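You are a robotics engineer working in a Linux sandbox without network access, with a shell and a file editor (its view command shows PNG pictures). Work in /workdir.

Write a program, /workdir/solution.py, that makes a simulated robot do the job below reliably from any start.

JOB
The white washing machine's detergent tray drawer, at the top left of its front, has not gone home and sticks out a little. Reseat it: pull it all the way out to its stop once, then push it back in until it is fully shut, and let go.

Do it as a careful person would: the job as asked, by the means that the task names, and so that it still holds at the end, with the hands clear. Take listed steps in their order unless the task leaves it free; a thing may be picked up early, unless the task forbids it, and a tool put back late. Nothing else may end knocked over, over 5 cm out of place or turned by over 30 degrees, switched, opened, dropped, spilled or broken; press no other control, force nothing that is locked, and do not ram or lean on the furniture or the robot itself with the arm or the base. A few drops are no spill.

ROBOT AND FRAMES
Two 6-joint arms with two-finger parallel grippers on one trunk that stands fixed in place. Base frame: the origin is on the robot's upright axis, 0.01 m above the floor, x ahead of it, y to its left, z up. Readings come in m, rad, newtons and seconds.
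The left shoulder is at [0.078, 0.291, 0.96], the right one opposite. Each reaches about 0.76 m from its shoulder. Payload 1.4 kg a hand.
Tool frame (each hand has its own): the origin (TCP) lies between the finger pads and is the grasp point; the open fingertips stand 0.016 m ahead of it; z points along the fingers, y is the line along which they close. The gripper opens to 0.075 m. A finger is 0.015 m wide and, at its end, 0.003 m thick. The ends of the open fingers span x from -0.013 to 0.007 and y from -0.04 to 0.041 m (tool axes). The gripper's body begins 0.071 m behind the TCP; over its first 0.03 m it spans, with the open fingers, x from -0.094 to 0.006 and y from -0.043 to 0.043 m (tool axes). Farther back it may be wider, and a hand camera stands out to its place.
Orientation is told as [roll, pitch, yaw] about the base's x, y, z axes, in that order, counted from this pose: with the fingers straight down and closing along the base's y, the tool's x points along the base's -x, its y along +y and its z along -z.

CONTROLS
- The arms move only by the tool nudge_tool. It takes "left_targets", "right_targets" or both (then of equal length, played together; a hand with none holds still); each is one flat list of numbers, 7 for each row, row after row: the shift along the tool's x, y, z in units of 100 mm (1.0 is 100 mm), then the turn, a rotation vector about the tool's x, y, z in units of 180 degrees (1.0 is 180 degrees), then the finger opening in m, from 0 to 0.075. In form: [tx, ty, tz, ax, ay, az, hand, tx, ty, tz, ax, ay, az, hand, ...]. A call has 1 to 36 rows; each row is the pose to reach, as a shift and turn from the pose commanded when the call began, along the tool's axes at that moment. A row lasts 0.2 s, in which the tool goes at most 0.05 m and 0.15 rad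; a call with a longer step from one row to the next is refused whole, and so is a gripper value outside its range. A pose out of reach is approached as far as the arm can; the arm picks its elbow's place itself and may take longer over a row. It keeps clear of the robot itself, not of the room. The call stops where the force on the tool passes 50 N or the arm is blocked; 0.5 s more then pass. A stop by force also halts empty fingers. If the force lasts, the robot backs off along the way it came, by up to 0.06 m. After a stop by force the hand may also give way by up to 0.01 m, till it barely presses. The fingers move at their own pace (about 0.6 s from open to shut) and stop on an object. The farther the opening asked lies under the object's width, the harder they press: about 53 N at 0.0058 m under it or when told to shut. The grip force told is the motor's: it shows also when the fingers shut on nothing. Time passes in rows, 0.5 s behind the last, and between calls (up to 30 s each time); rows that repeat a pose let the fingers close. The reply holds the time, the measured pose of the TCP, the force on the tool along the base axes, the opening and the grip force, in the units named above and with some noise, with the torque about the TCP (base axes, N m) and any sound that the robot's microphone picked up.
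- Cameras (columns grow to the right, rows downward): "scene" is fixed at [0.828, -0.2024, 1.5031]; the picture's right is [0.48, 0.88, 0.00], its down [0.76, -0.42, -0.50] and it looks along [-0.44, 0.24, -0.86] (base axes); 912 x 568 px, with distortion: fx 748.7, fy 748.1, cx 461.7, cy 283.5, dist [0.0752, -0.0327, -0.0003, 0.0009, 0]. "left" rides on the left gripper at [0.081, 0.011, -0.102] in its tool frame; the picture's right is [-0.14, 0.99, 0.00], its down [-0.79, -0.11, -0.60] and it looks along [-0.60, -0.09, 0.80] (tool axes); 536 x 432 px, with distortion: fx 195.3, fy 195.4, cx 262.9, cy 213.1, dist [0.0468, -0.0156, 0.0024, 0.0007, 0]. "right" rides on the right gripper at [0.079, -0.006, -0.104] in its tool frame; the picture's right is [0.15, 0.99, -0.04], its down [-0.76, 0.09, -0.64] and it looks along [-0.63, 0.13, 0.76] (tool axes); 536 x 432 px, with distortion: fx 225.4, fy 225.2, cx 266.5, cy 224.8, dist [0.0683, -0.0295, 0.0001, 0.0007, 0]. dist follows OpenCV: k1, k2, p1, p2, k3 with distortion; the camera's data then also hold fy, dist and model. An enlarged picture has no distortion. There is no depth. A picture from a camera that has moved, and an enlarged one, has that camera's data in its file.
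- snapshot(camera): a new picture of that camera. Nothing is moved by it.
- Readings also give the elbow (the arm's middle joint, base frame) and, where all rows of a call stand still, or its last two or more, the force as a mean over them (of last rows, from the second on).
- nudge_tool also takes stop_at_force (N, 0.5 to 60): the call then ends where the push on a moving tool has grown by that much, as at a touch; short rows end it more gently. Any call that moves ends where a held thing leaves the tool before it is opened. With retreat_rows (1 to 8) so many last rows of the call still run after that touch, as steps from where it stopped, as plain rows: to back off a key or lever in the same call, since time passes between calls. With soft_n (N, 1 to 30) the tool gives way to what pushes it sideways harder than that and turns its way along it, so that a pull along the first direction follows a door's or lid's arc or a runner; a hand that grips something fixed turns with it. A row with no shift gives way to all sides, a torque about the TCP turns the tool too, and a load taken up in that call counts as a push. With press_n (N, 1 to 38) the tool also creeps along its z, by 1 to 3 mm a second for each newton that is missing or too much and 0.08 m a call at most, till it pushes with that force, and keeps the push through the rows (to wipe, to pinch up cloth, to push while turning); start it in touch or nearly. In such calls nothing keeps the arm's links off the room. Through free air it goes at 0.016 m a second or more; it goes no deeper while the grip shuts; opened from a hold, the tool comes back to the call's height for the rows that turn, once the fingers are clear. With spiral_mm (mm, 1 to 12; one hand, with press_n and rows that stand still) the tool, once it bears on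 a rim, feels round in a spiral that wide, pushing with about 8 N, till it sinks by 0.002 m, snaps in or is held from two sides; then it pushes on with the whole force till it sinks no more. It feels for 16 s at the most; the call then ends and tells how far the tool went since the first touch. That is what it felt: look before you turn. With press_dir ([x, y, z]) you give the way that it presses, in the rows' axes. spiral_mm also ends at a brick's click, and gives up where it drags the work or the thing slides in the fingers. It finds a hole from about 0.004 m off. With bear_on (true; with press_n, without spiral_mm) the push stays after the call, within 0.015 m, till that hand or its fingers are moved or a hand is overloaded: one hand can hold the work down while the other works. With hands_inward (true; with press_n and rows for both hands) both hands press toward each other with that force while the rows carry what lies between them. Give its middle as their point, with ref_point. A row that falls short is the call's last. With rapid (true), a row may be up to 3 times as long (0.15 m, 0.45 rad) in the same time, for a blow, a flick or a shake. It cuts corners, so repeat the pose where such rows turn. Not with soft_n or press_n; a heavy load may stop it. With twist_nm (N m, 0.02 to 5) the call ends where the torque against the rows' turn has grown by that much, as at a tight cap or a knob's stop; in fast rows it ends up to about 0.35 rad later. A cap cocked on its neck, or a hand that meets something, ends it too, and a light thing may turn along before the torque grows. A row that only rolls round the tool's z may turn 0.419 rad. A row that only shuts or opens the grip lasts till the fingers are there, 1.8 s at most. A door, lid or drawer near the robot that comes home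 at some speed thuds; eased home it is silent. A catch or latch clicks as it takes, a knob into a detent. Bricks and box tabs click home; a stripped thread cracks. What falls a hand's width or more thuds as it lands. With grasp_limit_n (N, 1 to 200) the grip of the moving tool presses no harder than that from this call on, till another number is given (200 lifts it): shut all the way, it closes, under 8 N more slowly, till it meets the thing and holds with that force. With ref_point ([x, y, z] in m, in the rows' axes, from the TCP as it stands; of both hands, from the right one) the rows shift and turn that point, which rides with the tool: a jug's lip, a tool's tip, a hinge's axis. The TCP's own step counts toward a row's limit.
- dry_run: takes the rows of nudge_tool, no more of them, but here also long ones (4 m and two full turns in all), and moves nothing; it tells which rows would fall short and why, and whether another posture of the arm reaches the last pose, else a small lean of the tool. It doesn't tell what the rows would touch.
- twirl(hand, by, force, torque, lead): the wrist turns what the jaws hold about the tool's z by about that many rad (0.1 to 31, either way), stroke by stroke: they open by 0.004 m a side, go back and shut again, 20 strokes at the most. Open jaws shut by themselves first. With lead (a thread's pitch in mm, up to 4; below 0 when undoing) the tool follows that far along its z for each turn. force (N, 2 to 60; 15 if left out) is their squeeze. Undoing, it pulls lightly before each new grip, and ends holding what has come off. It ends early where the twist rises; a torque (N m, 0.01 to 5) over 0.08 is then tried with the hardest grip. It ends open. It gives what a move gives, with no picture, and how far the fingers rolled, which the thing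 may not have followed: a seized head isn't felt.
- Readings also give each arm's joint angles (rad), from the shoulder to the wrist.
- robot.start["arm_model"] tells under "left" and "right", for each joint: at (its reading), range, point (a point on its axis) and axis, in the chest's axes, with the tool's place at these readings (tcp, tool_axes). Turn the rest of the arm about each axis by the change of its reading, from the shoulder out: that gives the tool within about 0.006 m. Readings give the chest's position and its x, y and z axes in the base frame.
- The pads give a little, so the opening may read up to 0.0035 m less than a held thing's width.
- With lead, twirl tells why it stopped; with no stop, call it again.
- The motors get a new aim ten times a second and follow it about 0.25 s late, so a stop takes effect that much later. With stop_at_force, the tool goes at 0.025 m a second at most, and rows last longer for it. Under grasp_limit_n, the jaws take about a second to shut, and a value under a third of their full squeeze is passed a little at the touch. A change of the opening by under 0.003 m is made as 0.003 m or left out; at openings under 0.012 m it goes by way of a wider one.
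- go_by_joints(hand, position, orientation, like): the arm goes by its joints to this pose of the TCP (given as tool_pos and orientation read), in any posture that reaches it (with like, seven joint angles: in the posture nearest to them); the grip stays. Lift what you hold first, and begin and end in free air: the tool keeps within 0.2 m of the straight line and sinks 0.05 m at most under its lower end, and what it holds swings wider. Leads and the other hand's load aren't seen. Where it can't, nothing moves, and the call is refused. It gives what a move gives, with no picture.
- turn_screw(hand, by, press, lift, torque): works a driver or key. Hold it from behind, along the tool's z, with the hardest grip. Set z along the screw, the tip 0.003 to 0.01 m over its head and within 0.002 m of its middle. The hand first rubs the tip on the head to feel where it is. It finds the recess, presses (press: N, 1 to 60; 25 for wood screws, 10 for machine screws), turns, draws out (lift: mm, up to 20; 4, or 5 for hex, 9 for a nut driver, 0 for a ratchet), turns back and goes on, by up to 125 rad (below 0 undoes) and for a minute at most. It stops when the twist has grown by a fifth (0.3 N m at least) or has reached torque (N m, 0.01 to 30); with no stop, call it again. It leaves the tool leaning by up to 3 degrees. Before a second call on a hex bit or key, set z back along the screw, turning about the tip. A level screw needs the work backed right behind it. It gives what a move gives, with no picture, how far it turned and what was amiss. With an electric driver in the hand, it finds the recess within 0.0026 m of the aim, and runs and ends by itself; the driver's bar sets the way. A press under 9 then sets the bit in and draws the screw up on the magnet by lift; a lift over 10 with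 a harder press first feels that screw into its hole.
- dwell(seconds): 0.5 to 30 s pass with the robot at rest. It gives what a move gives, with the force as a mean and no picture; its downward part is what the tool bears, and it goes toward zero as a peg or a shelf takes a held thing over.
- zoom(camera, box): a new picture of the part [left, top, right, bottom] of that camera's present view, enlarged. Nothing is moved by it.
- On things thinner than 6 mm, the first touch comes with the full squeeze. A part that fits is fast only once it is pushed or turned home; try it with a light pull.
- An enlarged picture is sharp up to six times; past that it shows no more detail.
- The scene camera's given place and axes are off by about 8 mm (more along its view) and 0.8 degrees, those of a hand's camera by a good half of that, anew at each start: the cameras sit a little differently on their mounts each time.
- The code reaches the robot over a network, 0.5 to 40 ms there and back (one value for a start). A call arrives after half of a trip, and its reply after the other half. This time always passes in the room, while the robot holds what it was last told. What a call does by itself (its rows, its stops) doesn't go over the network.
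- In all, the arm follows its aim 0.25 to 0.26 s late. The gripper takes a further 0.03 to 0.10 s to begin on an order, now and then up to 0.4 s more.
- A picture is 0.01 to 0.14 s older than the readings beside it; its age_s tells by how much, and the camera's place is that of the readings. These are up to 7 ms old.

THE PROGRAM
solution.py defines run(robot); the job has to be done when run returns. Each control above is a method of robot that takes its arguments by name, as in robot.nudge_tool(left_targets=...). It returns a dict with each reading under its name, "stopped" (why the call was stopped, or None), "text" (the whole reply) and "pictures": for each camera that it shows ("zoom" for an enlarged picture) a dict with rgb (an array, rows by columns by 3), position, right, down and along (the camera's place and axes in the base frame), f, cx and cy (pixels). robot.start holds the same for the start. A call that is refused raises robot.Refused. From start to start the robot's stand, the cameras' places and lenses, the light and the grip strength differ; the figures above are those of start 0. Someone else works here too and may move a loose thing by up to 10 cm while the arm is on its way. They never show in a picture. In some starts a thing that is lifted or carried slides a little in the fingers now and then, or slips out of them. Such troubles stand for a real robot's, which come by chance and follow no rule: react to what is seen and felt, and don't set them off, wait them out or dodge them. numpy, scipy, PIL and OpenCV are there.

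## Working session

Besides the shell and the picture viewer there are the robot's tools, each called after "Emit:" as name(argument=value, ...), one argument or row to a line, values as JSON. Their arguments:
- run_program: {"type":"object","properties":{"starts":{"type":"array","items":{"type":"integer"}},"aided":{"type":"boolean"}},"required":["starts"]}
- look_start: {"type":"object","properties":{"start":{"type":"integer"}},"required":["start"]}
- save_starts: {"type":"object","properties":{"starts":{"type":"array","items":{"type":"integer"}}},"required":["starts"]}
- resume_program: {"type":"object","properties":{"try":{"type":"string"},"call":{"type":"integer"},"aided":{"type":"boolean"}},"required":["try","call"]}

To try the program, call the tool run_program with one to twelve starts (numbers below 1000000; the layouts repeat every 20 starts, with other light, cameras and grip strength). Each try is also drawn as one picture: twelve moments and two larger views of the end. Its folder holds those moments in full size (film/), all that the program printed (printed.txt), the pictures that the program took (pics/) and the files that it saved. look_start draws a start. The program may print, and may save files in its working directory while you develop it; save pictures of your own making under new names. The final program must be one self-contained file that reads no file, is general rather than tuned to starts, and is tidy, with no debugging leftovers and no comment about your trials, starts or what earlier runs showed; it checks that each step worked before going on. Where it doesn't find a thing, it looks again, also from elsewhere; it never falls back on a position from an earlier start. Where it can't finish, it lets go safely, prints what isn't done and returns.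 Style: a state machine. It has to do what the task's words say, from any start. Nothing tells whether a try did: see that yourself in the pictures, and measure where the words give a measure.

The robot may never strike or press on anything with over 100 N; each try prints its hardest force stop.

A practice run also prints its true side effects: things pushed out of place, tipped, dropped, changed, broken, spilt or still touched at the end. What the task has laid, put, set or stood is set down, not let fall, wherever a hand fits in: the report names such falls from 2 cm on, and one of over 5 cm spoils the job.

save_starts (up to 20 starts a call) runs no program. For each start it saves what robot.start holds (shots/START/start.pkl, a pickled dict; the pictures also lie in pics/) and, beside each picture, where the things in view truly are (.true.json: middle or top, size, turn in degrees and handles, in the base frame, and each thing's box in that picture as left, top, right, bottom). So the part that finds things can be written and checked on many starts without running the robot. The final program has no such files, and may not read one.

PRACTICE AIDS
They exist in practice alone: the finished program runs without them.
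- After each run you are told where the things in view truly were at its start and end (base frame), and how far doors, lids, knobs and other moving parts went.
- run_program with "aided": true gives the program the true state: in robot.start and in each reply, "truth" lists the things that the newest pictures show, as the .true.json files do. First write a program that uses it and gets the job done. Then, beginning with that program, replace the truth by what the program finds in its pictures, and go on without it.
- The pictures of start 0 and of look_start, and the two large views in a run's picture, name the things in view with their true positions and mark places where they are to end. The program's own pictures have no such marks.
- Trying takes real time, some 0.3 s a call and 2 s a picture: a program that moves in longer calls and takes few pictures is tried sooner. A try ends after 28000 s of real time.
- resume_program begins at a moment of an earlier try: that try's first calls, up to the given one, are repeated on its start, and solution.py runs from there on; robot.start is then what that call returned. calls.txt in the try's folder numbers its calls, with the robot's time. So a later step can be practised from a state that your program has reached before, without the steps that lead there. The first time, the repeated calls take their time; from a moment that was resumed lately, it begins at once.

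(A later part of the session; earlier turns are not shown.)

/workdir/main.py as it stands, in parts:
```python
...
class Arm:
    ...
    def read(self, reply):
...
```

```bash
cd /workdir && sed -n 265,475p main.py
```

```text
def find_fingertips(view):
    """The point between the fingertips in the tool frame as this camera sees it, else None."""
    cell, size = 0.0002, 400
    sight = np.array([0, 0, TIP_AHEAD]) - view.eye
    across = np.array([0.0, 1.0, 0.0])
    outward = unit(np.cross(across, sight))
    rows, columns = (np.indices((size, size)) - (size - 1) / 2) * cell
    pixels = view.pixels(sight + rows[..., None] * outward + columns[..., None] * across)
    flat = cv2.remap(view.gray, pixels.astype(np.float32), None, cv2.INTER_LINEAR,
                     borderMode=cv2.BORDER_REPLICATE)
    flat = cv2.GaussianBlur(flat, (0, 0), 1.5)
    near = np.abs(rows) < 0.018
    finger, ground = np.percentile(flat[near], [3, 60])
    for share in (0.35, 0.28, 0.22, 0.16, 0.1):
        parts, count = label((flat < finger + share * (ground - finger)) & near)
        tips = []
        for part in (parts == k for k in range(1, count + 1)):
            end = part & (rows > rows[part].max() - 0.0015)
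            shank = part & (rows > rows[part].max() - 0.008)
            if rows[part].min() < -0.017 and 20e-6 < shank.sum() * cell ** 2 < 60e-6:
                tips.append((rows[part].max(), columns[end].mean(), shank.sum()))
        if len(tips) == 2 and abs(tips[0][0] - tips[1][0]) < 0.0015 and 0.8 < tips[0][2] / tips[1][2] < 1.25:
            middle = np.mean(tips, axis=0)
            scale = (view.gap + TIP_THICKNESS) / abs(tips[0][1] - tips[1][1])
            if abs(scale - 1) < 0.12:
                return view.eye + (sight + middle[0] * outward + middle[1] * across) * scale
    return None


def hand_axes(heading, pitch):
    """Tool axes with the fingers one above the other, pointing along heading and pitch down."""
    ahead = np.array([np.cos(heading), np.sin(heading), 0.0])
    z = ahead * np.cos(pitch) - UP * np.sin(pitch)
    y = -ahead * np.sin(pitch) - UP * np.cos(pitch)
    return np.column_stack([np.cross(y, z), y, z])


class Arm:
    """The right arm: its latest readings, its moves, its reach and its camera."""

    def __init__(self, robot):
        self.robot = robot
        self.model = {key: np.array(value, float) for key, value in robot.start["arm_model"]["right"].items()}
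        self.chest = np.array(robot.start["chest position"], float)
        self.chest_axes = np.array(robot.start["chest axes"], float).T
        self.heard = ""
        self.read(robot.start)
        self.opening = min(self.gap, 0.075)

    def read(self, reply):
        self.tcp = np.array(reply["right_tool_pos"], float)
        self.axes = Rotation.from_euler("xyz", reply["right_orientation"]).as_matrix() @ FINGERS_DOWN
        self.force = np.array(reply["right_wrist_force"], float)
        self.gap = float(reply["right_finger_gap"])
        self.stopped = reply["stopped"]
        self.fell_short = "out of reach" in reply["text"]
        self.heard += str(reply.get("heard", ""))

    def shift(self, way=(0, 0, 0), speed=0.1, opening=None, axes=None, touch=None):
        """Shift the commanded pose along the base axes; with touch, end at that rise of force."""
        if opening is not None:
            self.opening = opening
        way = self.axes.T @ np.asarray(way, float)
        twist = np.zeros(3) if axes is None else turn_vector(self.axes.T @ axes)
        count = max(np.linalg.norm(way) / (speed * ROW_SECONDS), np.linalg.norm(twist) / 0.12, 1)
        count = min(int(np.ceil(count)), MOST_ROWS)
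        shares = np.minimum(np.arange(1, count + 3) / count, 1)
        rows = np.column_stack([np.outer(shares, way * 10), np.outer(shares, twist / np.pi),
                                np.full(len(shares), self.opening)])
        options = {} if touch is None else {"stop_at_force": float(touch)}
        self.read(self.robot.nudge_tool(right_targets=rows.ravel().tolist(), **options))

    def go(self, position, axes=None, **options):
        """Go through free air to a pose; True if the hand got there."""
        self.shift(position - self.tcp, axes=axes, **options)
        return np.linalg.norm(position - self.tcp) < 0.025

    def view(self):
        picture = self.robot.snapshot(camera="right")["pictures"]["right"]
        return View(picture, self.tcp, self.axes, self.gap)

    def enlarge(self, view, room, spot):
        """An enlarged picture of the lettering at a spot of the view, and of what is under it."""
        corners = sight_lines(spot[:2] + [0, 0.45 * spot[2]], 2.2 * spot[2], (2, 2))
        pixels = view.pixels(corners.reshape(-1, 3) @ room @ view.axes)
        size = np.array(view.gray.shape[::-1])
        low = np.clip(pixels.min(axis=0), 0, size - 40)
        high = np.clip(pixels.max(axis=0), low + 40, size)
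        picture = self.robot.zoom(camera="right", box=[int(v) for v in (*low, *high)])["pictures"]["zoom"]
        return View(picture, self.tcp, self.axes, self.gap)

    def shoulder(self):
        """The point on the shoulder's upright axis at the height of the chest."""
        return self.chest + self.chest_axes @ (self.model["point"][0] * [1, 1, 0])

    def pose_at(self, joints):
        model = self.model
        turned, moved = np.eye(3), np.zeros(3)
        for step, point in zip(turn(model["axis"] * (joints - model["at"])[:, None]), model["point"]):
            moved = moved + turned @ (point - step @ point)
            turned = turned @ step
        return (self.chest + self.chest_axes @ (turned @ model["tcp"] + moved),
                self.chest_axes @ turned @ model["tool_axes"].T)

    def shortfall(self, position, axes):
        """By how much the arm misses a pose if every joint keeps clear of its ends."""
        low, high = self.model["range"].T
        free = high > low
        margin = np.array([0.1, 0.05, 0.0, 0.15, 0.07, 0.1, 0.05])
        bounds = (low + margin)[free], (high - margin)[free]

        def miss(angles):
            joints = self.model["at"].copy()
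            joints[free] = angles
            place, turned = self.pose_at(joints)
            return np.r_[place - position, 0.2 * turn_vector(turned @ axes.T)]

        guess = np.clip(self.model["at"][free], bounds[0] + 0.01, bounds[1] - 0.01)
        return np.linalg.norm(least_squares(miss, guess, bounds=bounds, max_nfev=40).fun)


class Drawer:
    """What the camera has told of the drawer's front."""

    def __init__(self, room, pattern):
        self.room = room                # turns read base axes into true room axes
        self.pattern = pattern
        self.heading = np.arctan2(room[0, 1], room[0, 0])
        self.print_length = None
        self.middle = None              # of the lettering, in the frame of the arm's readings
        self.ridge = None               # middle of its upper edge, from that middle, in room axes

    @property
    def level(self):
        """Turns a way in room axes into a way for the TCP."""
        return turn(self.heading * UP)

    @property
    def inward(self):
        return self.level[:, 0]

    def from_tcp(self, view, spot, print_length):
        """The way from the TCP to the lettering's middle, in room axes."""
        return self.room @ view.axes @ view.eye + np.array([1, -spot[0], -spot[1]]) * print_length / spot[2]

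    def expected_spot(self, view):
        ahead, left, up = self.level.T @ (self.middle - view.tcp) - self.room @ view.axes @ view.eye
        return np.array([-left, -up, self.print_length]) / max(ahead, 0.05)

    def sight(self, view, slack=0.12):
        """Find the lettering in a view and note its place; returns its spot or None."""
        spot = track_print(view, self.room, self.pattern, self.expected_spot(view), slack)
        if spot is None:
            tracked = (track_print(view, self.room, self.pattern, other, 0.2)
                       for other in print_candidates(view, self.room)[:3])
            spot = next((found for found in tracked if found is not None), None)
        if spot is not None:
            self.middle = view.tcp + self.level @ self.from_tcp(view, spot, self.print_length)
        return spot

    def triangulate(self, sightings, heading_doubt):
        """Fit the lettering's length and the runner's heading to (view, spot) pairs; returns the worst miss."""
        def places(x):
            return np.array([view.tcp + turn(x[0] * UP) @ self.from_tcp(view, spot, x[1])
                             for view, spot in sightings])

        def misses(x):
            return ((places(x) - places(x).mean(axis=0)) * [1, 1, 0.3]).ravel()

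        fit = least_squares(lambda x: np.r_[misses(x) / 0.001, (x[0] - self.heading) / heading_doubt],
                            [self.heading, 0.1]).x
        self.heading, self.print_length = fit
        self.middle = places(fit)[-1]
        return np.abs(misses(fit)).max()


class State(Enum):
    SEARCH = auto()
    SURVEY = auto()
    REACH = auto()
    GRIP = auto()
    PULL = auto()
    PUSH = auto()
    RELEASE = auto()
    CHECK = auto()
    WITHDRAW = auto()
    END = auto()


class Feel(Enum):
    SLIDES = auto()
    FIRM = auto()
    LOST = auto()


class Unable(Exception):
    """The job can't go on; the text tells why."""


class Reseat:
    """The state machine. Each state's method does its step, checks it and returns the next state."""

    MOST_VISITS = {State.SEARCH: 2 * len(LOOKS), State.SURVEY: 5, State.REACH: 9}

    def __init__(self, robot):
        self.robot = robot
        self.arm = Arm(robot)
        self.visits = dict.fromkeys(State, 0)
        self.drawer = None
```

```bash
cd /workdir && ls runs runs/* | tail -60; cat mont.py; cat summ.py | head -50
```

```text
film.png
printed.txt
solution.py
views.pkl

runs/017_start205:
calls.txt
dev.txt
film.png
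printed.txt
solution.py
views.pkl

runs/017_start206:
calls.txt
dev.txt
film.png
printed.txt
solution.py
views.pkl

runs/017_start207:
calls.txt
dev.txt
film.png
printed.txt
solution.py
views.pkl

runs/017_start208:
calls.txt
dev.txt
film.png
printed.txt
solution.py
views.pkl

runs/017_start209:
calls.txt
dev.txt
film.png
printed.txt
solution.py
views.pkl

runs/017_start210:
calls.txt
dev.txt
film.png
printed.txt
solution.py
views.pkl

runs/017_start211:
calls.txt
dev.txt
film.png
printed.txt
solution.py
views.pkl
import sys,cv2,numpy as np
def mont(files,out,cols,w,labels=None):
    ims=[]
    for i,f in enumerate(files):
        im=cv2.imread(f) if isinstance(f,str) else f
        if im is None: im=np.zeros((432,536,3),np.uint8)
        h=int(im.shape[0]*w/im.shape[1]); im=cv2.resize(im,(w,h),interpolation=cv2.INTER_AREA)
        if labels: cv2.putText(im,str(labels[i]),(5,20),0,0.6,(0,255,255),2)
        ims.append(im)
    H=max(i.shape[0] for i in ims)
    ims=[np.pad(i,((0,H-i.shape[0]),(0,0),(0,0))) for i in ims]
    while len(ims)%cols: ims.append(np.zeros_like(ims[0]))
    cv2.imwrite(out,np.vstack([np.hstack(ims[i:i+cols]) for i in range(0,len(ims),cols)]))
import glob,re,sys
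for f in sorted(sum((glob.glob(f'/workdir/runs/{a}_start*/dev.txt') for a in sys.argv[1:]),[])):
    t=open(f).read()
    st=''.join({'search':'S','survey':'V','reach':'R','grip':'G','pull':'<','push':'>','release':'L','check':'C','withdraw':'W'}[x] for x in re.findall(r'^== (\w+)',t,re.M))
    try:
        r=t.split('== grip')[0]
        a=re.findall(r'tip \[\s*(\S+)\s+\S+\s+(\S+?)\s*\] drawn (\S+)',r)[-1]
        tips=re.findall(r'tips (\d+)',t)[-1]; L=float(re.findall(r'L (\S+) head',t)[-1])
        p=t.split('== pull')[1].split('==')[0]
        g=re.findall(r'gap (\S+)',p); F=[float(x) for x in re.findall(r'F \[\s*(\S+)',p)]
        d=re.findall(r'drawn (\S+)',t)[-2:]
        print(f.split('/')[3][9:].ljust(6),st.ljust(14),'tips',tips,'touch',a,'gap',g[0],g[-1],'Fpull',max(F),'end',d,'expected %.1f'%(-L/0.554*0.1333),'blind',t.count('look False'),'short',t.count('SHORT'))
    except Exception as e: print(f,st,'??',e)
```

```bash
cd /workdir && cp main.py solution.py && cp main.py main_v3.py && python3 -c "import ast;ast.parse(open('solution.py').read())" && grep -n -i -E "truth|open\(|pickle|debug|trial" solution.py; md5sum solution.py
```

```text
139:    trials = (yaws[:, None] @ leans[None]).reshape(-1, 3, 3)
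140:    misses = np.abs(trials @ normals.T).min(axis=1)
141:    best = trials[np.argmax(np.exp(-(misses / 0.02) ** 2) @ lengths)]
54b03291cf8864039b93d136d725ad67  solution.py
```

Emit:
run_program(
  starts=[312,313,314,315,316,317,318,319,300,301,302,303],
)

```text
start 312: the program ran to its end; ended at 136 s after 83 calls; force stops 0; side effects: none; picture: runs/018_start312/film.png
truly, at the start (base frame, m): detergent drawer middle [0.706, -0.073, 0.738], slid to 0.0192 (shut 0.0, open 0.144); dish brush middle [0.695, 0.292, 0.862], turned -153.0 degrees; steel mixing bowl middle [0.755, 0.075, 0.894], turned -174.0 degrees
truly, at the end (base frame, m): detergent drawer middle [0.721, -0.061, 0.738], slid to 0.0 (shut 0.0, open 0.144); steel mixing bowl middle [0.755, 0.075, 0.894], turned -174.0 degrees; dish brush middle [0.695, 0.292, 0.862], turned -153.0 degrees; sponge middle [0.966, -0.277, 0.859]
truly, parts that move: detergent drawer slides from 0 (shut) to 144 (open) mm: 19.2 at the start, -0 to 144.3 on the way, 0 at the end; washing machine programme dial turns from 0 (shut) to 300 (open) degrees: -0 at the start, -0 to -0 on the way, -0 at the end; right sink cupboard door turns from 0 (shut) to 88 (open) degrees: 0 at the start, 0 to 0 on the way, 0 at the end
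The drawer met its stop after 0.131 m.
The drawer is home, 0.019 m deeper than it was found.
Done: the drawer was pulled out to its stop and is shut.

start 313: the program ran to its end; ended at 137 s after 82 calls; force stops 0; side effects: none; picture: runs/018_start313/film.png
truly, at the start (base frame, m): detergent drawer middle [0.677, 0.006, 0.826], slid to 0.0211 (shut 0.0, open 0.158); dish brush middle [0.644, 0.412, 0.961], turned -133.0 degrees
truly, at the end (base frame, m): 
truly, parts that move: detergent drawer slides from 0 (shut) to 158 (open) mm: 21.1 at the start, 21.1 to 21.1 on the way, 21.1 at the end; washing machine programme dial turns from 0 (shut) to 300 (open) degrees: 0 at the start, 0 to 0 on the way, 0 at the end
The drawer met its stop after 0.145 m.
The drawer is home, 0.020 m deeper than it was found.
Done: the drawer was pulled out to its stop and is shut.

start 314: the program ran to its end; ended at 132 s after 79 calls; force stops 0; side effects: none; picture: runs/018_start314/film.png
truly, at the start (base frame, m): detergent drawer middle [0.655, 0.051, 0.836], slid to 0.0213 (shut 0.0, open 0.16); dish brush middle [0.573, 0.441, 0.973], turned -127.0 degrees
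truly, at the end (base frame, m): detergent drawer middle [0.669, 0.067, 0.836], slid to 0.0 (shut 0.0, open 0.16); dish brush middle [0.573, 0.441, 0.973], turned -127.0 degrees; washing machine programme dial middle [0.814, -0.151, 0.842], turned to 0.0 degrees (shut 0.0, open 300.0); sponge middle [0.939, -0.098, 0.969]; steel mixing bowl middle [0.71, 0.269, 1.008], turned -151.0 degrees
truly, parts that move: detergent drawer slides from 0 (shut) to 160 (open) mm: 21.3 at the start, 0 to 159.8 on the way, 0 at the end; washing machine programme dial turns from 0 (shut) to 300 (open) degrees: 0 at the start, 0 to 0 on the way, 0 at the end
The drawer met its stop after 0.145 m.
The drawer is home, 0.021 m deeper than it was found.
Done: the drawer was pulled out to its stop and is shut.

start 315: the program ran to its end; ended at 133 s after 80 calls; force stops 0; side effects: none; picture: runs/018_start315/film.png
truly, at the start (base frame, m): detergent drawer middle [0.684, -0.036, 0.741], slid to 0.0193 (shut 0.0, open 0.145); dish brush middle [0.639, 0.36, 0.864], turned -140.0 degrees; steel mixing bowl middle [0.728, 0.184, 0.897], turned -136.0 degrees; right sink cupboard door middle [0.46, 0.221, 0.448], turned to 0.0 degrees (shut 0.0, open 88.0)
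truly, at the end (base frame, m): detergent drawer middle [0.698, -0.023, 0.741], slid to 0.0 (shut 0.0, open 0.145); dish brush middle [0.639, 0.36, 0.864], turned -140.0 degrees; steel mixing bowl middle [0.728, 0.184, 0.897], turned -136.0 degrees; right sink cupboard door middle [0.46, 0.221, 0.448], turned to 0.0 degrees (shut 0.0, open 88.0)
truly, parts that move: detergent drawer slides from 0 (shut) to 145 (open) mm: 19.3 at the start, 0 to 144.5 on the way, 0 at the end; right sink cupboard door turns from 0 (shut) to 88 (open) degrees: 0 at the start, 0 to 0 on the way, 0 at the end; washing machine programme dial turns from 0 (shut) to 300 (open) degrees: -0 at the start, -0 to -0 on the way, -0 at the end
The drawer met its stop after 0.133 m.
The drawer is home, 0.019 m deeper than it was found.
Done: the drawer was pulled out to its stop and is shut.

start 316: the program ran to its end; ended at 132 s after 81 calls; force stops 0; side effects: none; picture: runs/018_start316/film.png
truly, at the start (base frame, m): detergent drawer middle [0.694, -0.096, 0.739], slid to 0.0191 (shut 0.0, open 0.144); washing machine programme dial middle [0.805, -0.299, 0.744], turned to -0.0 degrees (shut 0.0, open 300.0); dish brush middle [0.748, 0.292, 0.862], turned -113.0 degrees
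truly, at the end (base frame, m): detergent drawer middle [0.709, -0.084, 0.739], slid to 0.0001 (shut 0.0, open 0.144); washing machine programme dial middle [0.805, -0.299, 0.744], turned to -0.0 degrees (shut 0.0, open 300.0); sponge middle [0.919, -0.229, 0.858]; steel mixing bowl middle [0.8, 0.064, 0.893], turned 163.0 degrees; washing machine power key middle [0.901, -0.412, 0.719], slid to -0.0 (shut 0.0, open 0.003); dish brush middle [0.748, 0.292, 0.862], turned -113.0 degrees
truly, parts that move: detergent drawer slides from 0 (shut) to 144 (open) mm: 19.1 at the start, 0 to 143.6 on the way, 0.1 at the end; washing machine programme dial turns from 0 (shut) to 300 (open) degrees: -0 at the start, -0 to -0 on the way, -0 at the end; washing machine power key slides from 0 (shut) to 3 (open) mm: -0 at the start, -0 to -0 on the way, -0 at the end; right sink cupboard door turns from 0 (shut) to 88 (open) degrees: 0 at the start, 0 to 0 on the way, 0 at the end
The drawer met its stop after 0.131 m.
The drawer is home, 0.019 m deeper than it was found.
Done: the drawer was pulled out to its stop and is shut.

start 317: the program ran to its end; ended at 134 s after 77 calls; force stops 0; side effects: none; picture: runs/018_start317/film.png
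truly, at the start (base frame, m): detergent drawer middle [0.651, 0.015, 0.801], slid to 0.0207 (shut 0.0, open 0.155); dish brush middle [0.605, 0.382, 0.933], turned -114.0 degrees
truly, at the end (base frame, m): detergent drawer middle [0.665, 0.03, 0.801], slid to 0.0001 (shut 0.0, open 0.155); washing machine programme dial middle [0.795, -0.188, 0.806], turned to 0.0 degrees (shut 0.0, open 300.0); dish brush middle [0.605, 0.382, 0.933], turned -114.0 degrees; steel mixing bowl middle [0.724, 0.225, 0.967], turned -92.0 degrees
truly, parts that move: detergent drawer slides from 0 (shut) to 155 (open) mm: 20.7 at the start, -0 to 154.9 on the way, 0.1 at the end; washing machine programme dial turns from 0 (shut) to 300 (open) degrees: 0 at the start, 0 to 0 on the way, 0 at the end
The drawer met its stop after 0.141 m.
The drawer is home, 0.020 m deeper than it was found.
Done: the drawer was pulled out to its stop and is shut.

start 318: the program ran to its end; ended at 132 s after 76 calls; force stops 0; side effects: none; picture: runs/018_start318/film.png
truly, at the start (base frame, m): detergent drawer middle [0.649, 0.046, 0.802], slid to 0.0209 (shut 0.0, open 0.156); dish brush middle [0.638, 0.485, 0.936], turned -128.0 degrees
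truly, at the end (base frame, m): detergent drawer middle [0.663, 0.061, 0.802], slid to 0.0 (shut 0.0, open 0.156); washing machine programme dial middle [0.803, -0.153, 0.808], turned to 0.0 degrees (shut 0.0, open 300.0); dish brush middle [0.638, 0.485, 0.936], turned -128.0 degrees; steel mixing bowl middle [0.69, 0.205, 0.971], turned -161.0 degrees
truly, parts that move: detergent drawer slides from 0 (shut) to 156 (open) mm: 20.9 at the start, -0 to 156.4 on the way, 0 at the end; washing machine programme dial turns from 0 (shut) to 300 (open) degrees: 0 at the start, 0 to 0 on the way, 0 at the end
The drawer met its stop after 0.143 m.
The drawer is home, 0.021 m deeper than it was found.
Done: the drawer was pulled out to its stop and is shut.

start 319: the program ran to its end; ended at 122 s after 72 calls; force stops 0; side effects: none; picture: runs/018_start319/film.png
truly, at the start (base frame, m): detergent drawer middle [0.7, -0.013, 0.744], slid to 0.0193 (shut 0.0, open 0.145); steel mixing bowl middle [0.72, 0.142, 0.9], turned -127.0 degrees
truly, at the end (base frame, m): detergent drawer middle [0.713, 0.001, 0.744], slid to 0.0001 (shut 0.0, open 0.145); steel mixing bowl middle [0.72, 0.142, 0.9], turned -127.0 degrees
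truly, parts that move: detergent drawer slides from 0 (shut) to 145 (open) mm: 19.3 at the start, -0 to 145 on the way, 0.1 at the end; washing machine programme dial turns from 0 (shut) to 300 (open) degrees: -0 at the start, -0 to -0 on the way, -0 at the end; right sink cupboard door turns from 0 (shut) to 88 (open) degrees: 0 at the start, 0 to 0 on the way, 0 at the end
The drawer met its stop after 0.132 m.
The drawer is home, 0.019 m deeper than it was found.
Done: the drawer was pulled out to its stop and is shut.

start 300: the program ran to its end; ended at 132 s after 76 calls; force stops 0; side effects: none; picture: runs/018_start300/film.png
truly, at the start (base frame, m): detergent drawer middle [0.713, 0.022, 0.827], slid to 0.0216 (shut 0.0, open 0.162); dish brush middle [0.678, 0.472, 0.965], turned -123.0 degrees
truly, at the end (base frame, m): detergent drawer middle [0.728, 0.038, 0.827], slid to 0.0 (shut 0.0, open 0.162); washing machine programme dial middle [0.873, -0.183, 0.833], turned to 0.0 degrees (shut 0.0, open 300.0); dish brush middle [0.678, 0.472, 0.965], turned -123.0 degrees; steel mixing bowl middle [0.717, 0.213, 1.001], turned -143.0 degrees; sponge middle [0.977, -0.108, 0.962]
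truly, parts that move: detergent drawer slides from 0 (shut) to 162 (open) mm: 21.6 at the start, -0 to 161.7 on the way, 0 at the end; washing machine programme dial turns from 0 (shut) to 300 (open) degrees: 0 at the start, 0 to 0 on the way, 0 at the end
The drawer met its stop after 0.145 m.
The drawer is home, 0.021 m deeper than it was found.
Done: the drawer was pulled out to its stop and is shut.

start 301: the program ran to its end; ended at 135 s after 83 calls; force stops 0; side effects: none; picture: runs/018_start301/film.png
truly, at the start (base frame, m): detergent drawer middle [0.714, -0.064, 0.733], slid to 0.019 (shut 0.0, open 0.143); dish brush middle [0.704, 0.347, 0.855], turned -124.0 degrees
truly, at the end (base frame, m): detergent drawer middle [0.728, -0.051, 0.733], slid to 0.0 (shut 0.0, open 0.143); steel mixing bowl middle [0.787, 0.121, 0.886], turned -128.0 degrees; sponge middle [0.969, -0.214, 0.851]; dish brush middle [0.704, 0.347, 0.855], turned -124.0 degrees
truly, parts that move: detergent drawer slides from 0 (shut) to 143 (open) mm: 19 at the start, -0 to 142.6 on the way, 0 at the end; washing machine programme dial turns from 0 (shut) to 300 (open) degrees: 0 at the start, 0 to 0 on the way, 0 at the end; right sink cupboard door turns from 0 (shut) to 88 (open) degrees: 0 at the start, 0 to 0 on the way, 0 at the end
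The drawer met its stop after 0.131 m.
The drawer is home, 0.018 m deeper than it was found.
Done: the drawer was pulled out to its stop and is shut.

start 302: the program ran to its end; ended at 138 s after 84 calls; force stops 0; side effects: none; picture: runs/018_start302/film.png
truly, at the start (base frame, m): detergent drawer middle [0.57, 0.067, 0.823], slid to 0.0212 (shut 0.0, open 0.159); dish brush middle [0.568, 0.51, 0.959], turned -123.0 degrees; steel mixing bowl middle [0.58, 0.26, 0.994], turned -106.0 degrees; washing machine programme dial middle [0.71, -0.147, 0.829], turned to 0.0 degrees (shut 0.0, open 300.0)
truly, at the end (base frame, m): detergent drawer middle [0.586, 0.081, 0.823], slid to 0.0001 (shut 0.0, open 0.159); dish brush middle [0.568, 0.51, 0.959], turned -123.0 degrees; washing machine programme dial middle [0.71, -0.147, 0.829], turned to 0.0 degrees (shut 0.0, open 300.0); steel mixing bowl middle [0.58, 0.26, 0.994], turned -106.0 degrees
truly, parts that move: detergent drawer slides from 0 (shut) to 159 (open) mm: 21.2 at the start, -0 to 158.9 on the way, 0.1 at the end; washing machine programme dial turns from 0 (shut) to 300 (open) degrees: 0 at the start, 0 to 0 on the way, 0 at the end; washing machine power key slides from 0 (shut) to 3 (open) mm: -0 at the start, -0 to -0 on the way, -0 at the end
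The drawer met its stop after 0.142 m.
The drawer is home, 0.021 m deeper than it was found.
Done: the drawer was pulled out to its stop and is shut.

start 303: the program ran to its end; ended at 134 s after 80 calls; force stops 0; side effects: none; picture: runs/018_start303/film.png
truly, at the start (base frame, m): detergent drawer middle [0.714, -0.006, 0.727], slid to 0.0188 (shut 0.0, open 0.141)
truly, at the end (base frame, m): detergent drawer middle [0.726, 0.008, 0.727], slid to 0.0 (shut 0.0, open 0.141); washing machine programme dial middle [0.86, -0.18, 0.732], turned to -0.0 degrees (shut 0.0, open 300.0); steel mixing bowl middle [0.759, 0.228, 0.879], turned -102.0 degrees
truly, parts that move: detergent drawer slides from 0 (shut) to 141 (open) mm: 18.8 at the start, -0 to 141.3 on the way, 0 at the end; washing machine programme dial turns from 0 (shut) to 300 (open) degrees: -0 at the start, -0 to -0 on the way, -0 at the end; right sink cupboard door turns from 0 (shut) to 88 (open) degrees: 0 at the start, 0 to 0 on the way, 0 at the end
The drawer met its stop after 0.130 m.
The drawer is home, 0.018 m deeper than it was found.
Done: the drawer was pulled out to its stop and is shut.
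```

View /workdir/runs/018_start313/film.png

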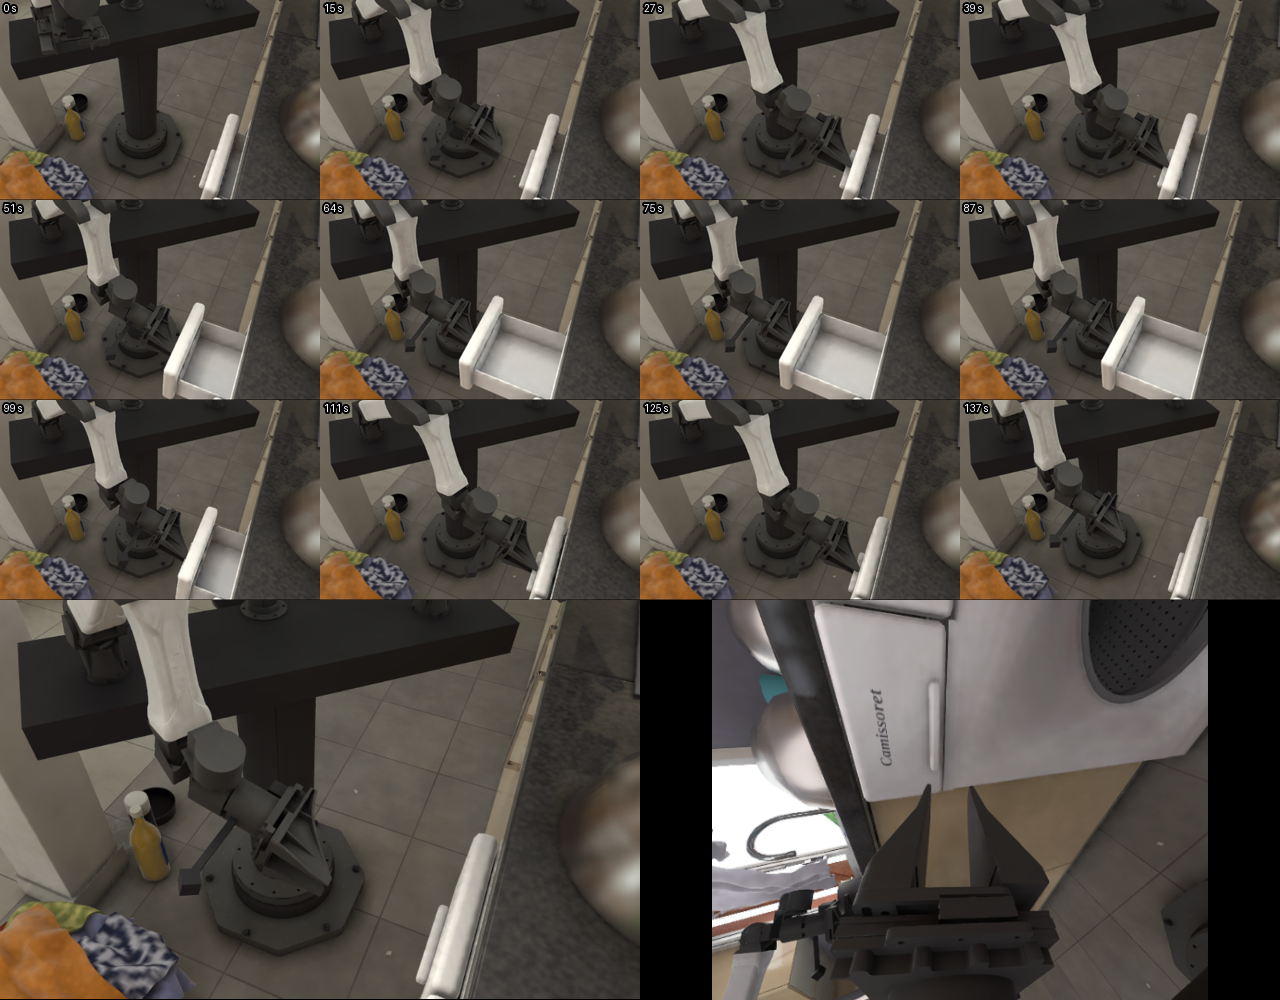

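```bash
cd /workdir && ls runs/018_start313 runs/018_start313/film runs/018_start313/pics; cat runs/018_start313/calls.txt | cut -c1-160 | tail -60
```

```text
runs/018_start313:
calls.txt
film
film.png
pics
printed.txt
solution.py

runs/018_start313/film:
00_0s.png
01_15s.png
02_27s.png
03_39s.png
04_51s.png
05_64s.png
06_75s.png
07_87s.png
08_99s.png
09_111s.png
10_125s.png
11_137s.png

runs/018_start313/pics:
000_left.json
000_left.png
000_right.json
000_right.png
000_scene.json
000_scene.png
002_right.json
002_right.png
003_zoom.json
003_zoom.png
006_right.json
006_right.png
007_zoom.json
007_zoom.png
009_right.json
009_right.png
011_right.json
011_right.png
012_zoom.json
012_zoom.png
015_right.json
015_right.png
016_zoom.json
016_zoom.png
018_right.json
018_right.png
020_right.json
020_right.png
022_right.json
022_right.png
025_right.json
025_right.png
027_right.json
027_right.png
029_right.json
029_right.png
031_right.json
031_right.png
033_right.json
033_right.png
036_right.json
036_right.png
096_right.json
096_right.png
102_right.json
102_right.png
23 22.7 s nudge_tool
24 22.7 s snapshot
25 23.9 s nudge_tool
26 23.9 s snapshot
27 25.0 s nudge_tool
28 25.1 s snapshot
29 26.2 s nudge_tool
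30 26.2 s snapshot
31 27.4 s nudge_tool
32 27.4 s snapshot
33 28.6 s nudge_tool
34 29.7 s nudge_tool
35 31.6 s nudge_tool
36 33.5 s nudge_tool
37 35.5 s nudge_tool
38 37.4 s nudge_tool
39 39.3 s nudge_tool
40 45.2 s nudge_tool
41 51.1 s nudge_tool
42 57.0 s nudge_tool
43 60.1 s nudge_tool
44 62.0 s nudge_tool
45 63.9 s nudge_tool
46 65.8 s nudge_tool
47 67.8 s nudge_tool
48 69.7 s nudge_tool
49 71.6 s nudge_tool
50 73.5 s nudge_tool
51 75.4 s nudge_tool
52 77.3 s nudge_tool
53 79.2 s nudge_tool
54 81.2 s nudge_tool
55 83.1 s nudge_tool
56 85.0 s nudge_tool
57 86.9 s nudge_tool
58 92.8 s nudge_tool
59 98.7 s nudge_tool
60 104.7 s nudge_tool
61 109.5 s nudge_tool
62 111.4 s nudge_tool
63 113.3 s nudge_tool
64 115.2 s nudge_tool
65 117.0 s nudge_tool
66 118.5 s nudge_tool
67 120.0 s nudge_tool
68 121.5 s nudge_tool
69 122.8 s nudge_tool
70 123.9 s nudge_tool
71 125.0 s nudge_tool
72 126.2 s nudge_tool
73 127.3 s nudge_tool
74 128.4 s nudge_tool
75 129.5 s nudge_tool
76 129.5 s snapshot
77 130.9 s nudge_tool
78 132.0 s nudge_tool
79 134.1 s nudge_tool
80 135.3 s nudge_tool
81 135.3 s snapshot
82 137.4 s nudge_tool
```

Emit:
run_program(
  starts=[304,305,306,307,308,309,310,311,48213,73587,91442,650031],
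)

```text
start 304: the program ran to its end; ended at 137 s after 83 calls; force stops 0; side effects: none; picture: runs/019_start304/film.png
truly, at the start (base frame, m): 
truly, at the end (base frame, m): 
The drawer met its stop after 0.130 m.
The drawer is home, 0.019 m deeper than it was found.
Done: the drawer was pulled out to its stop and is shut.

start 305: the program ran to its end; ended at 126 s after 74 calls; force stops 0; side effects: none; picture: runs/019_start305/film.png
truly, at the start (base frame, m): 
truly, at the end (base frame, m): 
The drawer met its stop after 0.131 m.
The drawer is home, 0.018 m deeper than it was found.
Done: the drawer was pulled out to its stop and is shut.

start 306: the program ran to its end; ended at 126 s after 74 calls; force stops 0; side effects: none; picture: runs/019_start306/film.png
truly, at the start (base frame, m): 
truly, at the end (base frame, m): 
The drawer met its stop after 0.144 m.
The drawer is home, 0.020 m deeper than it was found.
Done: the drawer was pulled out to its stop and is shut.

start 307: the program ran to its end; ended at 124 s after 74 calls; force stops 1, the hardest at 51 N; side effects: none; picture: runs/019_start307/film.png
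truly, at the start (base frame, m): detergent drawer middle [0.752, -0.003, 0.735], slid to 0.0191 (shut 0.0, open 0.143)
truly, at the end (base frame, m): detergent drawer middle [0.765, 0.012, 0.735], slid to 0.0 (shut 0.0, open 0.143); steel mixing bowl middle [0.792, 0.174, 0.889], turned -94.0 degrees
truly, parts that move: detergent drawer slides from 0 (shut) to 143 (open) mm: 19.1 at the start, -0 to 142.9 on the way, 0 at the end; washing machine programme dial turns from 0 (shut) to 300 (open) degrees: -0 at the start, -0 to -0 on the way, -0 at the end; right sink cupboard door turns from 0 (shut) to 88 (open) degrees: 0 at the start, 0 to 0 on the way, 0 at the end
The drawer met its stop after 0.130 m.
The drawer is home, 0.018 m deeper than it was found.
Done: the drawer was pulled out to its stop and is shut.

start 308: the program ran to its end; ended at 139 s after 81 calls; force stops 0; side effects: none; picture: runs/019_start308/film.png
truly, at the start (base frame, m): detergent drawer middle [0.682, -0.012, 0.809], slid to 0.0207 (shut 0.0, open 0.156); dish brush middle [0.662, 0.379, 0.942], turned -131.0 degrees
truly, at the end (base frame, m): detergent drawer middle [0.697, 0.003, 0.809], slid to 0.0 (shut 0.0, open 0.156); washing machine programme dial middle [0.825, -0.217, 0.815], turned to 0.0 degrees (shut 0.0, open 300.0); dish brush middle [0.662, 0.379, 0.942], turned -131.0 degrees; washing machine power key middle [0.942, -0.328, 0.788], slid to -0.0 (shut 0.0, open 0.003)
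truly, parts that move: detergent drawer slides from 0 (shut) to 156 (open) mm: 20.7 at the start, 0 to 155.5 on the way, 0 at the end; washing machine programme dial turns from 0 (shut) to 300 (open) degrees: 0 at the start, 0 to 0 on the way, 0 at the end; washing machine power key slides from 0 (shut) to 3 (open) mm: -0 at the start, -0 to -0 on the way, -0 at the end
The drawer met its stop after 0.142 m.
The drawer is home, 0.020 m deeper than it was found.
Done: the drawer was pulled out to its stop and is shut.

start 309: the program ran to its end; ended at 134 s after 79 calls; force stops 0; side effects: none; picture: runs/019_start309/film.png
truly, at the start (base frame, m): detergent drawer middle [0.72, -0.024, 0.815], slid to 0.0212 (shut 0.0, open 0.159); dish brush middle [0.66, 0.351, 0.951], turned -139.0 degrees
truly, at the end (base frame, m): detergent drawer middle [0.735, -0.009, 0.815], slid to 0.0 (shut 0.0, open 0.159); dish brush middle [0.66, 0.351, 0.951], turned -139.0 degrees
truly, parts that move: detergent drawer slides from 0 (shut) to 159 (open) mm: 21.2 at the start, 0 to 158.8 on the way, 0 at the end
The drawer met its stop after 0.144 m.
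The drawer is home, 0.020 m deeper than it was found.
Done: the drawer was pulled out to its stop and is shut.

start 310: the program ran to its end; ended at 140 s after 84 calls; force stops 0; side effects: none; picture: runs/019_start310/film.png
truly, at the start (base frame, m): detergent drawer middle [0.674, 0.032, 0.832], slid to 0.0214 (shut 0.0, open 0.161); steel mixing bowl middle [0.709, 0.25, 1.005], turned -105.0 degrees
truly, at the end (base frame, m): detergent drawer middle [0.688, 0.048, 0.832], slid to 0.0 (shut 0.0, open 0.161); steel mixing bowl middle [0.709, 0.25, 1.005], turned -105.0 degrees
truly, parts that move: detergent drawer slides from 0 (shut) to 161 (open) mm: 21.4 at the start, -0 to 160.5 on the way, 0 at the end; washing machine programme dial turns from 0 (shut) to 300 (open) degrees: 0 at the start, 0 to 0 on the way, 0 at the end
The drawer met its stop after 0.146 m.
The drawer is home, 0.020 m deeper than it was found.
Done: the drawer was pulled out to its stop and is shut.

start 311: the program ran to its end; ended at 133 s after 77 calls; force stops 1, the hardest at 50 N; side effects: none; picture: runs/019_start311/film.png
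truly, at the start (base frame, m): detergent drawer middle [0.733, -0.08, 0.8], slid to 0.0207 (shut 0.0, open 0.155)
truly, at the end (base frame, m): detergent drawer middle [0.749, -0.067, 0.8], slid to 0.0 (shut 0.0, open 0.155); washing machine programme dial middle [0.859, -0.296, 0.805], turned to 0.0 degrees (shut 0.0, open 300.0); steel mixing bowl middle [0.804, 0.115, 0.967], turned -131.0 degrees; sponge middle [0.996, -0.239, 0.929]; washing machine power key middle [0.966, -0.416, 0.779], slid to -0.0 (shut 0.0, open 0.003)
truly, parts that move: detergent drawer slides from 0 (shut) to 155 (open) mm: 20.7 at the start, -0 to 155.3 on the way, 0 at the end; washing machine programme dial turns from 0 (shut) to 300 (open) degrees: 0 at the start, 0 to 0 on the way, 0 at the end; washing machine power key slides from 0 (shut) to 3 (open) mm: -0 at the start, -0 to -0 on the way, -0 at the end
The drawer met its stop after 0.138 m.
The drawer is home, 0.020 m deeper than it was found.
Done: the drawer was pulled out to its stop and is shut.

start 48213: the program ran to its end; ended at 138 s after 81 calls; force stops 0; side effects: none; picture: runs/019_start48213/film.png
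truly, at the start (base frame, m): detergent drawer middle [0.677, 0.006, 0.826], slid to 0.0211 (shut 0.0, open 0.158); dish brush middle [0.644, 0.412, 0.961], turned -133.0 degrees
truly, at the end (base frame, m): 
truly, parts that move: detergent drawer slides from 0 (shut) to 158 (open) mm: 21.1 at the start, 21.1 to 21.1 on the way, 21.1 at the end; washing machine programme dial turns from 0 (shut) to 300 (open) degrees: 0 at the start, 0 to 0 on the way, 0 at the end
The drawer met its stop after 0.144 m.
The drawer is home, 0.021 m deeper than it was found.
Done: the drawer was pulled out to its stop and is shut.

start 73587: the program ran to its end; ended at 126 s after 71 calls; force stops 0; side effects: none; picture: runs/019_start73587/film.png
truly, at the start (base frame, m): detergent drawer middle [0.752, -0.003, 0.735], slid to 0.0191 (shut 0.0, open 0.143); dish brush middle [0.698, 0.345, 0.857], turned -152.0 degrees; steel mixing bowl middle [0.792, 0.174, 0.889], turned -94.0 degrees
truly, at the end (base frame, m): detergent drawer middle [0.765, 0.012, 0.735], slid to 0.0 (shut 0.0, open 0.143); dish brush middle [0.698, 0.345, 0.857], turned -152.0 degrees; steel mixing bowl middle [0.792, 0.174, 0.889], turned -94.0 degrees
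truly, parts that move: detergent drawer slides from 0 (shut) to 143 (open) mm: 19.1 at the start, -0 to 142.9 on the way, 0 at the end; right sink cupboard door turns from 0 (shut) to 88 (open) degrees: 0 at the start, 0 to 0 on the way, 0 at the end
The drawer met its stop after 0.130 m.
The drawer is home, 0.018 m deeper than it was found.
Done: the drawer was pulled out to its stop and is shut.

start 91442: the program ran to its end; ended at 156 s after 106 calls; force stops 0; side effects: none; picture: runs/019_start91442/film.png
truly, at the start (base frame, m): detergent drawer middle [0.57, 0.067, 0.823], slid to 0.0212 (shut 0.0, open 0.159); steel mixing bowl middle [0.58, 0.26, 0.994], turned -106.0 degrees; washing machine programme dial middle [0.71, -0.147, 0.829], turned to 0.0 degrees (shut 0.0, open 300.0); dish brush middle [0.568, 0.51, 0.959], turned -123.0 degrees; right sink cupboard door middle [0.341, 0.364, 0.501], turned to 0.0 degrees (shut 0.0, open 88.0)
truly, at the end (base frame, m): detergent drawer middle [0.586, 0.081, 0.823], slid to 0.0001 (shut 0.0, open 0.159); steel mixing bowl middle [0.58, 0.26, 0.994], turned -106.0 degrees; washing machine programme dial middle [0.71, -0.147, 0.829], turned to 0.0 degrees (shut 0.0, open 300.0); dish brush middle [0.568, 0.51, 0.959], turned -123.0 degrees; right sink cupboard door middle [0.341, 0.364, 0.501], turned to 0.0 degrees (shut 0.0, open 88.0)
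truly, parts that move: detergent drawer slides from 0 (shut) to 159 (open) mm: 21.2 at the start, -0 to 158.9 on the way, 0.1 at the end; washing machine programme dial turns from 0 (shut) to 300 (open) degrees: 0 at the start, 0 to 0 on the way, 0 at the end; right sink cupboard door turns from 0 (shut) to 88 (open) degrees: 0 at the start, 0 to 0 on the way, 0 at the end; washing machine power key slides from 0 (shut) to 3 (open) mm: -0 at the start, -0 to -0 on the way, -0 at the end
The drawer met its stop after 0.145 m.
The drawer is home, 0.021 m deeper than it was found.
Done: the drawer was pulled out to its stop and is shut.

start 650031: the program ran to its end; ended at 141 s after 83 calls; force stops 0; side effects: none; picture: runs/019_start650031/film.png
truly, at the start (base frame, m): detergent drawer middle [0.733, -0.08, 0.8], slid to 0.0207 (shut 0.0, open 0.155)
truly, at the end (base frame, m): detergent drawer middle [0.749, -0.067, 0.8], slid to 0.0 (shut 0.0, open 0.155); washing machine programme dial middle [0.859, -0.296, 0.805], turned to 0.0 degrees (shut 0.0, open 300.0); steel mixing bowl middle [0.804, 0.115, 0.967], turned -131.0 degrees; sponge middle [0.996, -0.239, 0.929]
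truly, parts that move: detergent drawer slides from 0 (shut) to 155 (open) mm: 20.7 at the start, -0 to 155.3 on the way, 0 at the end; washing machine programme dial turns from 0 (shut) to 300 (open) degrees: 0 at the start, 0 to 0 on the way, 0 at the end
The drawer met its stop after 0.140 m.
The drawer is home, 0.020 m deeper than it was found.
Done: the drawer was pulled out to its stop and is shut.
```

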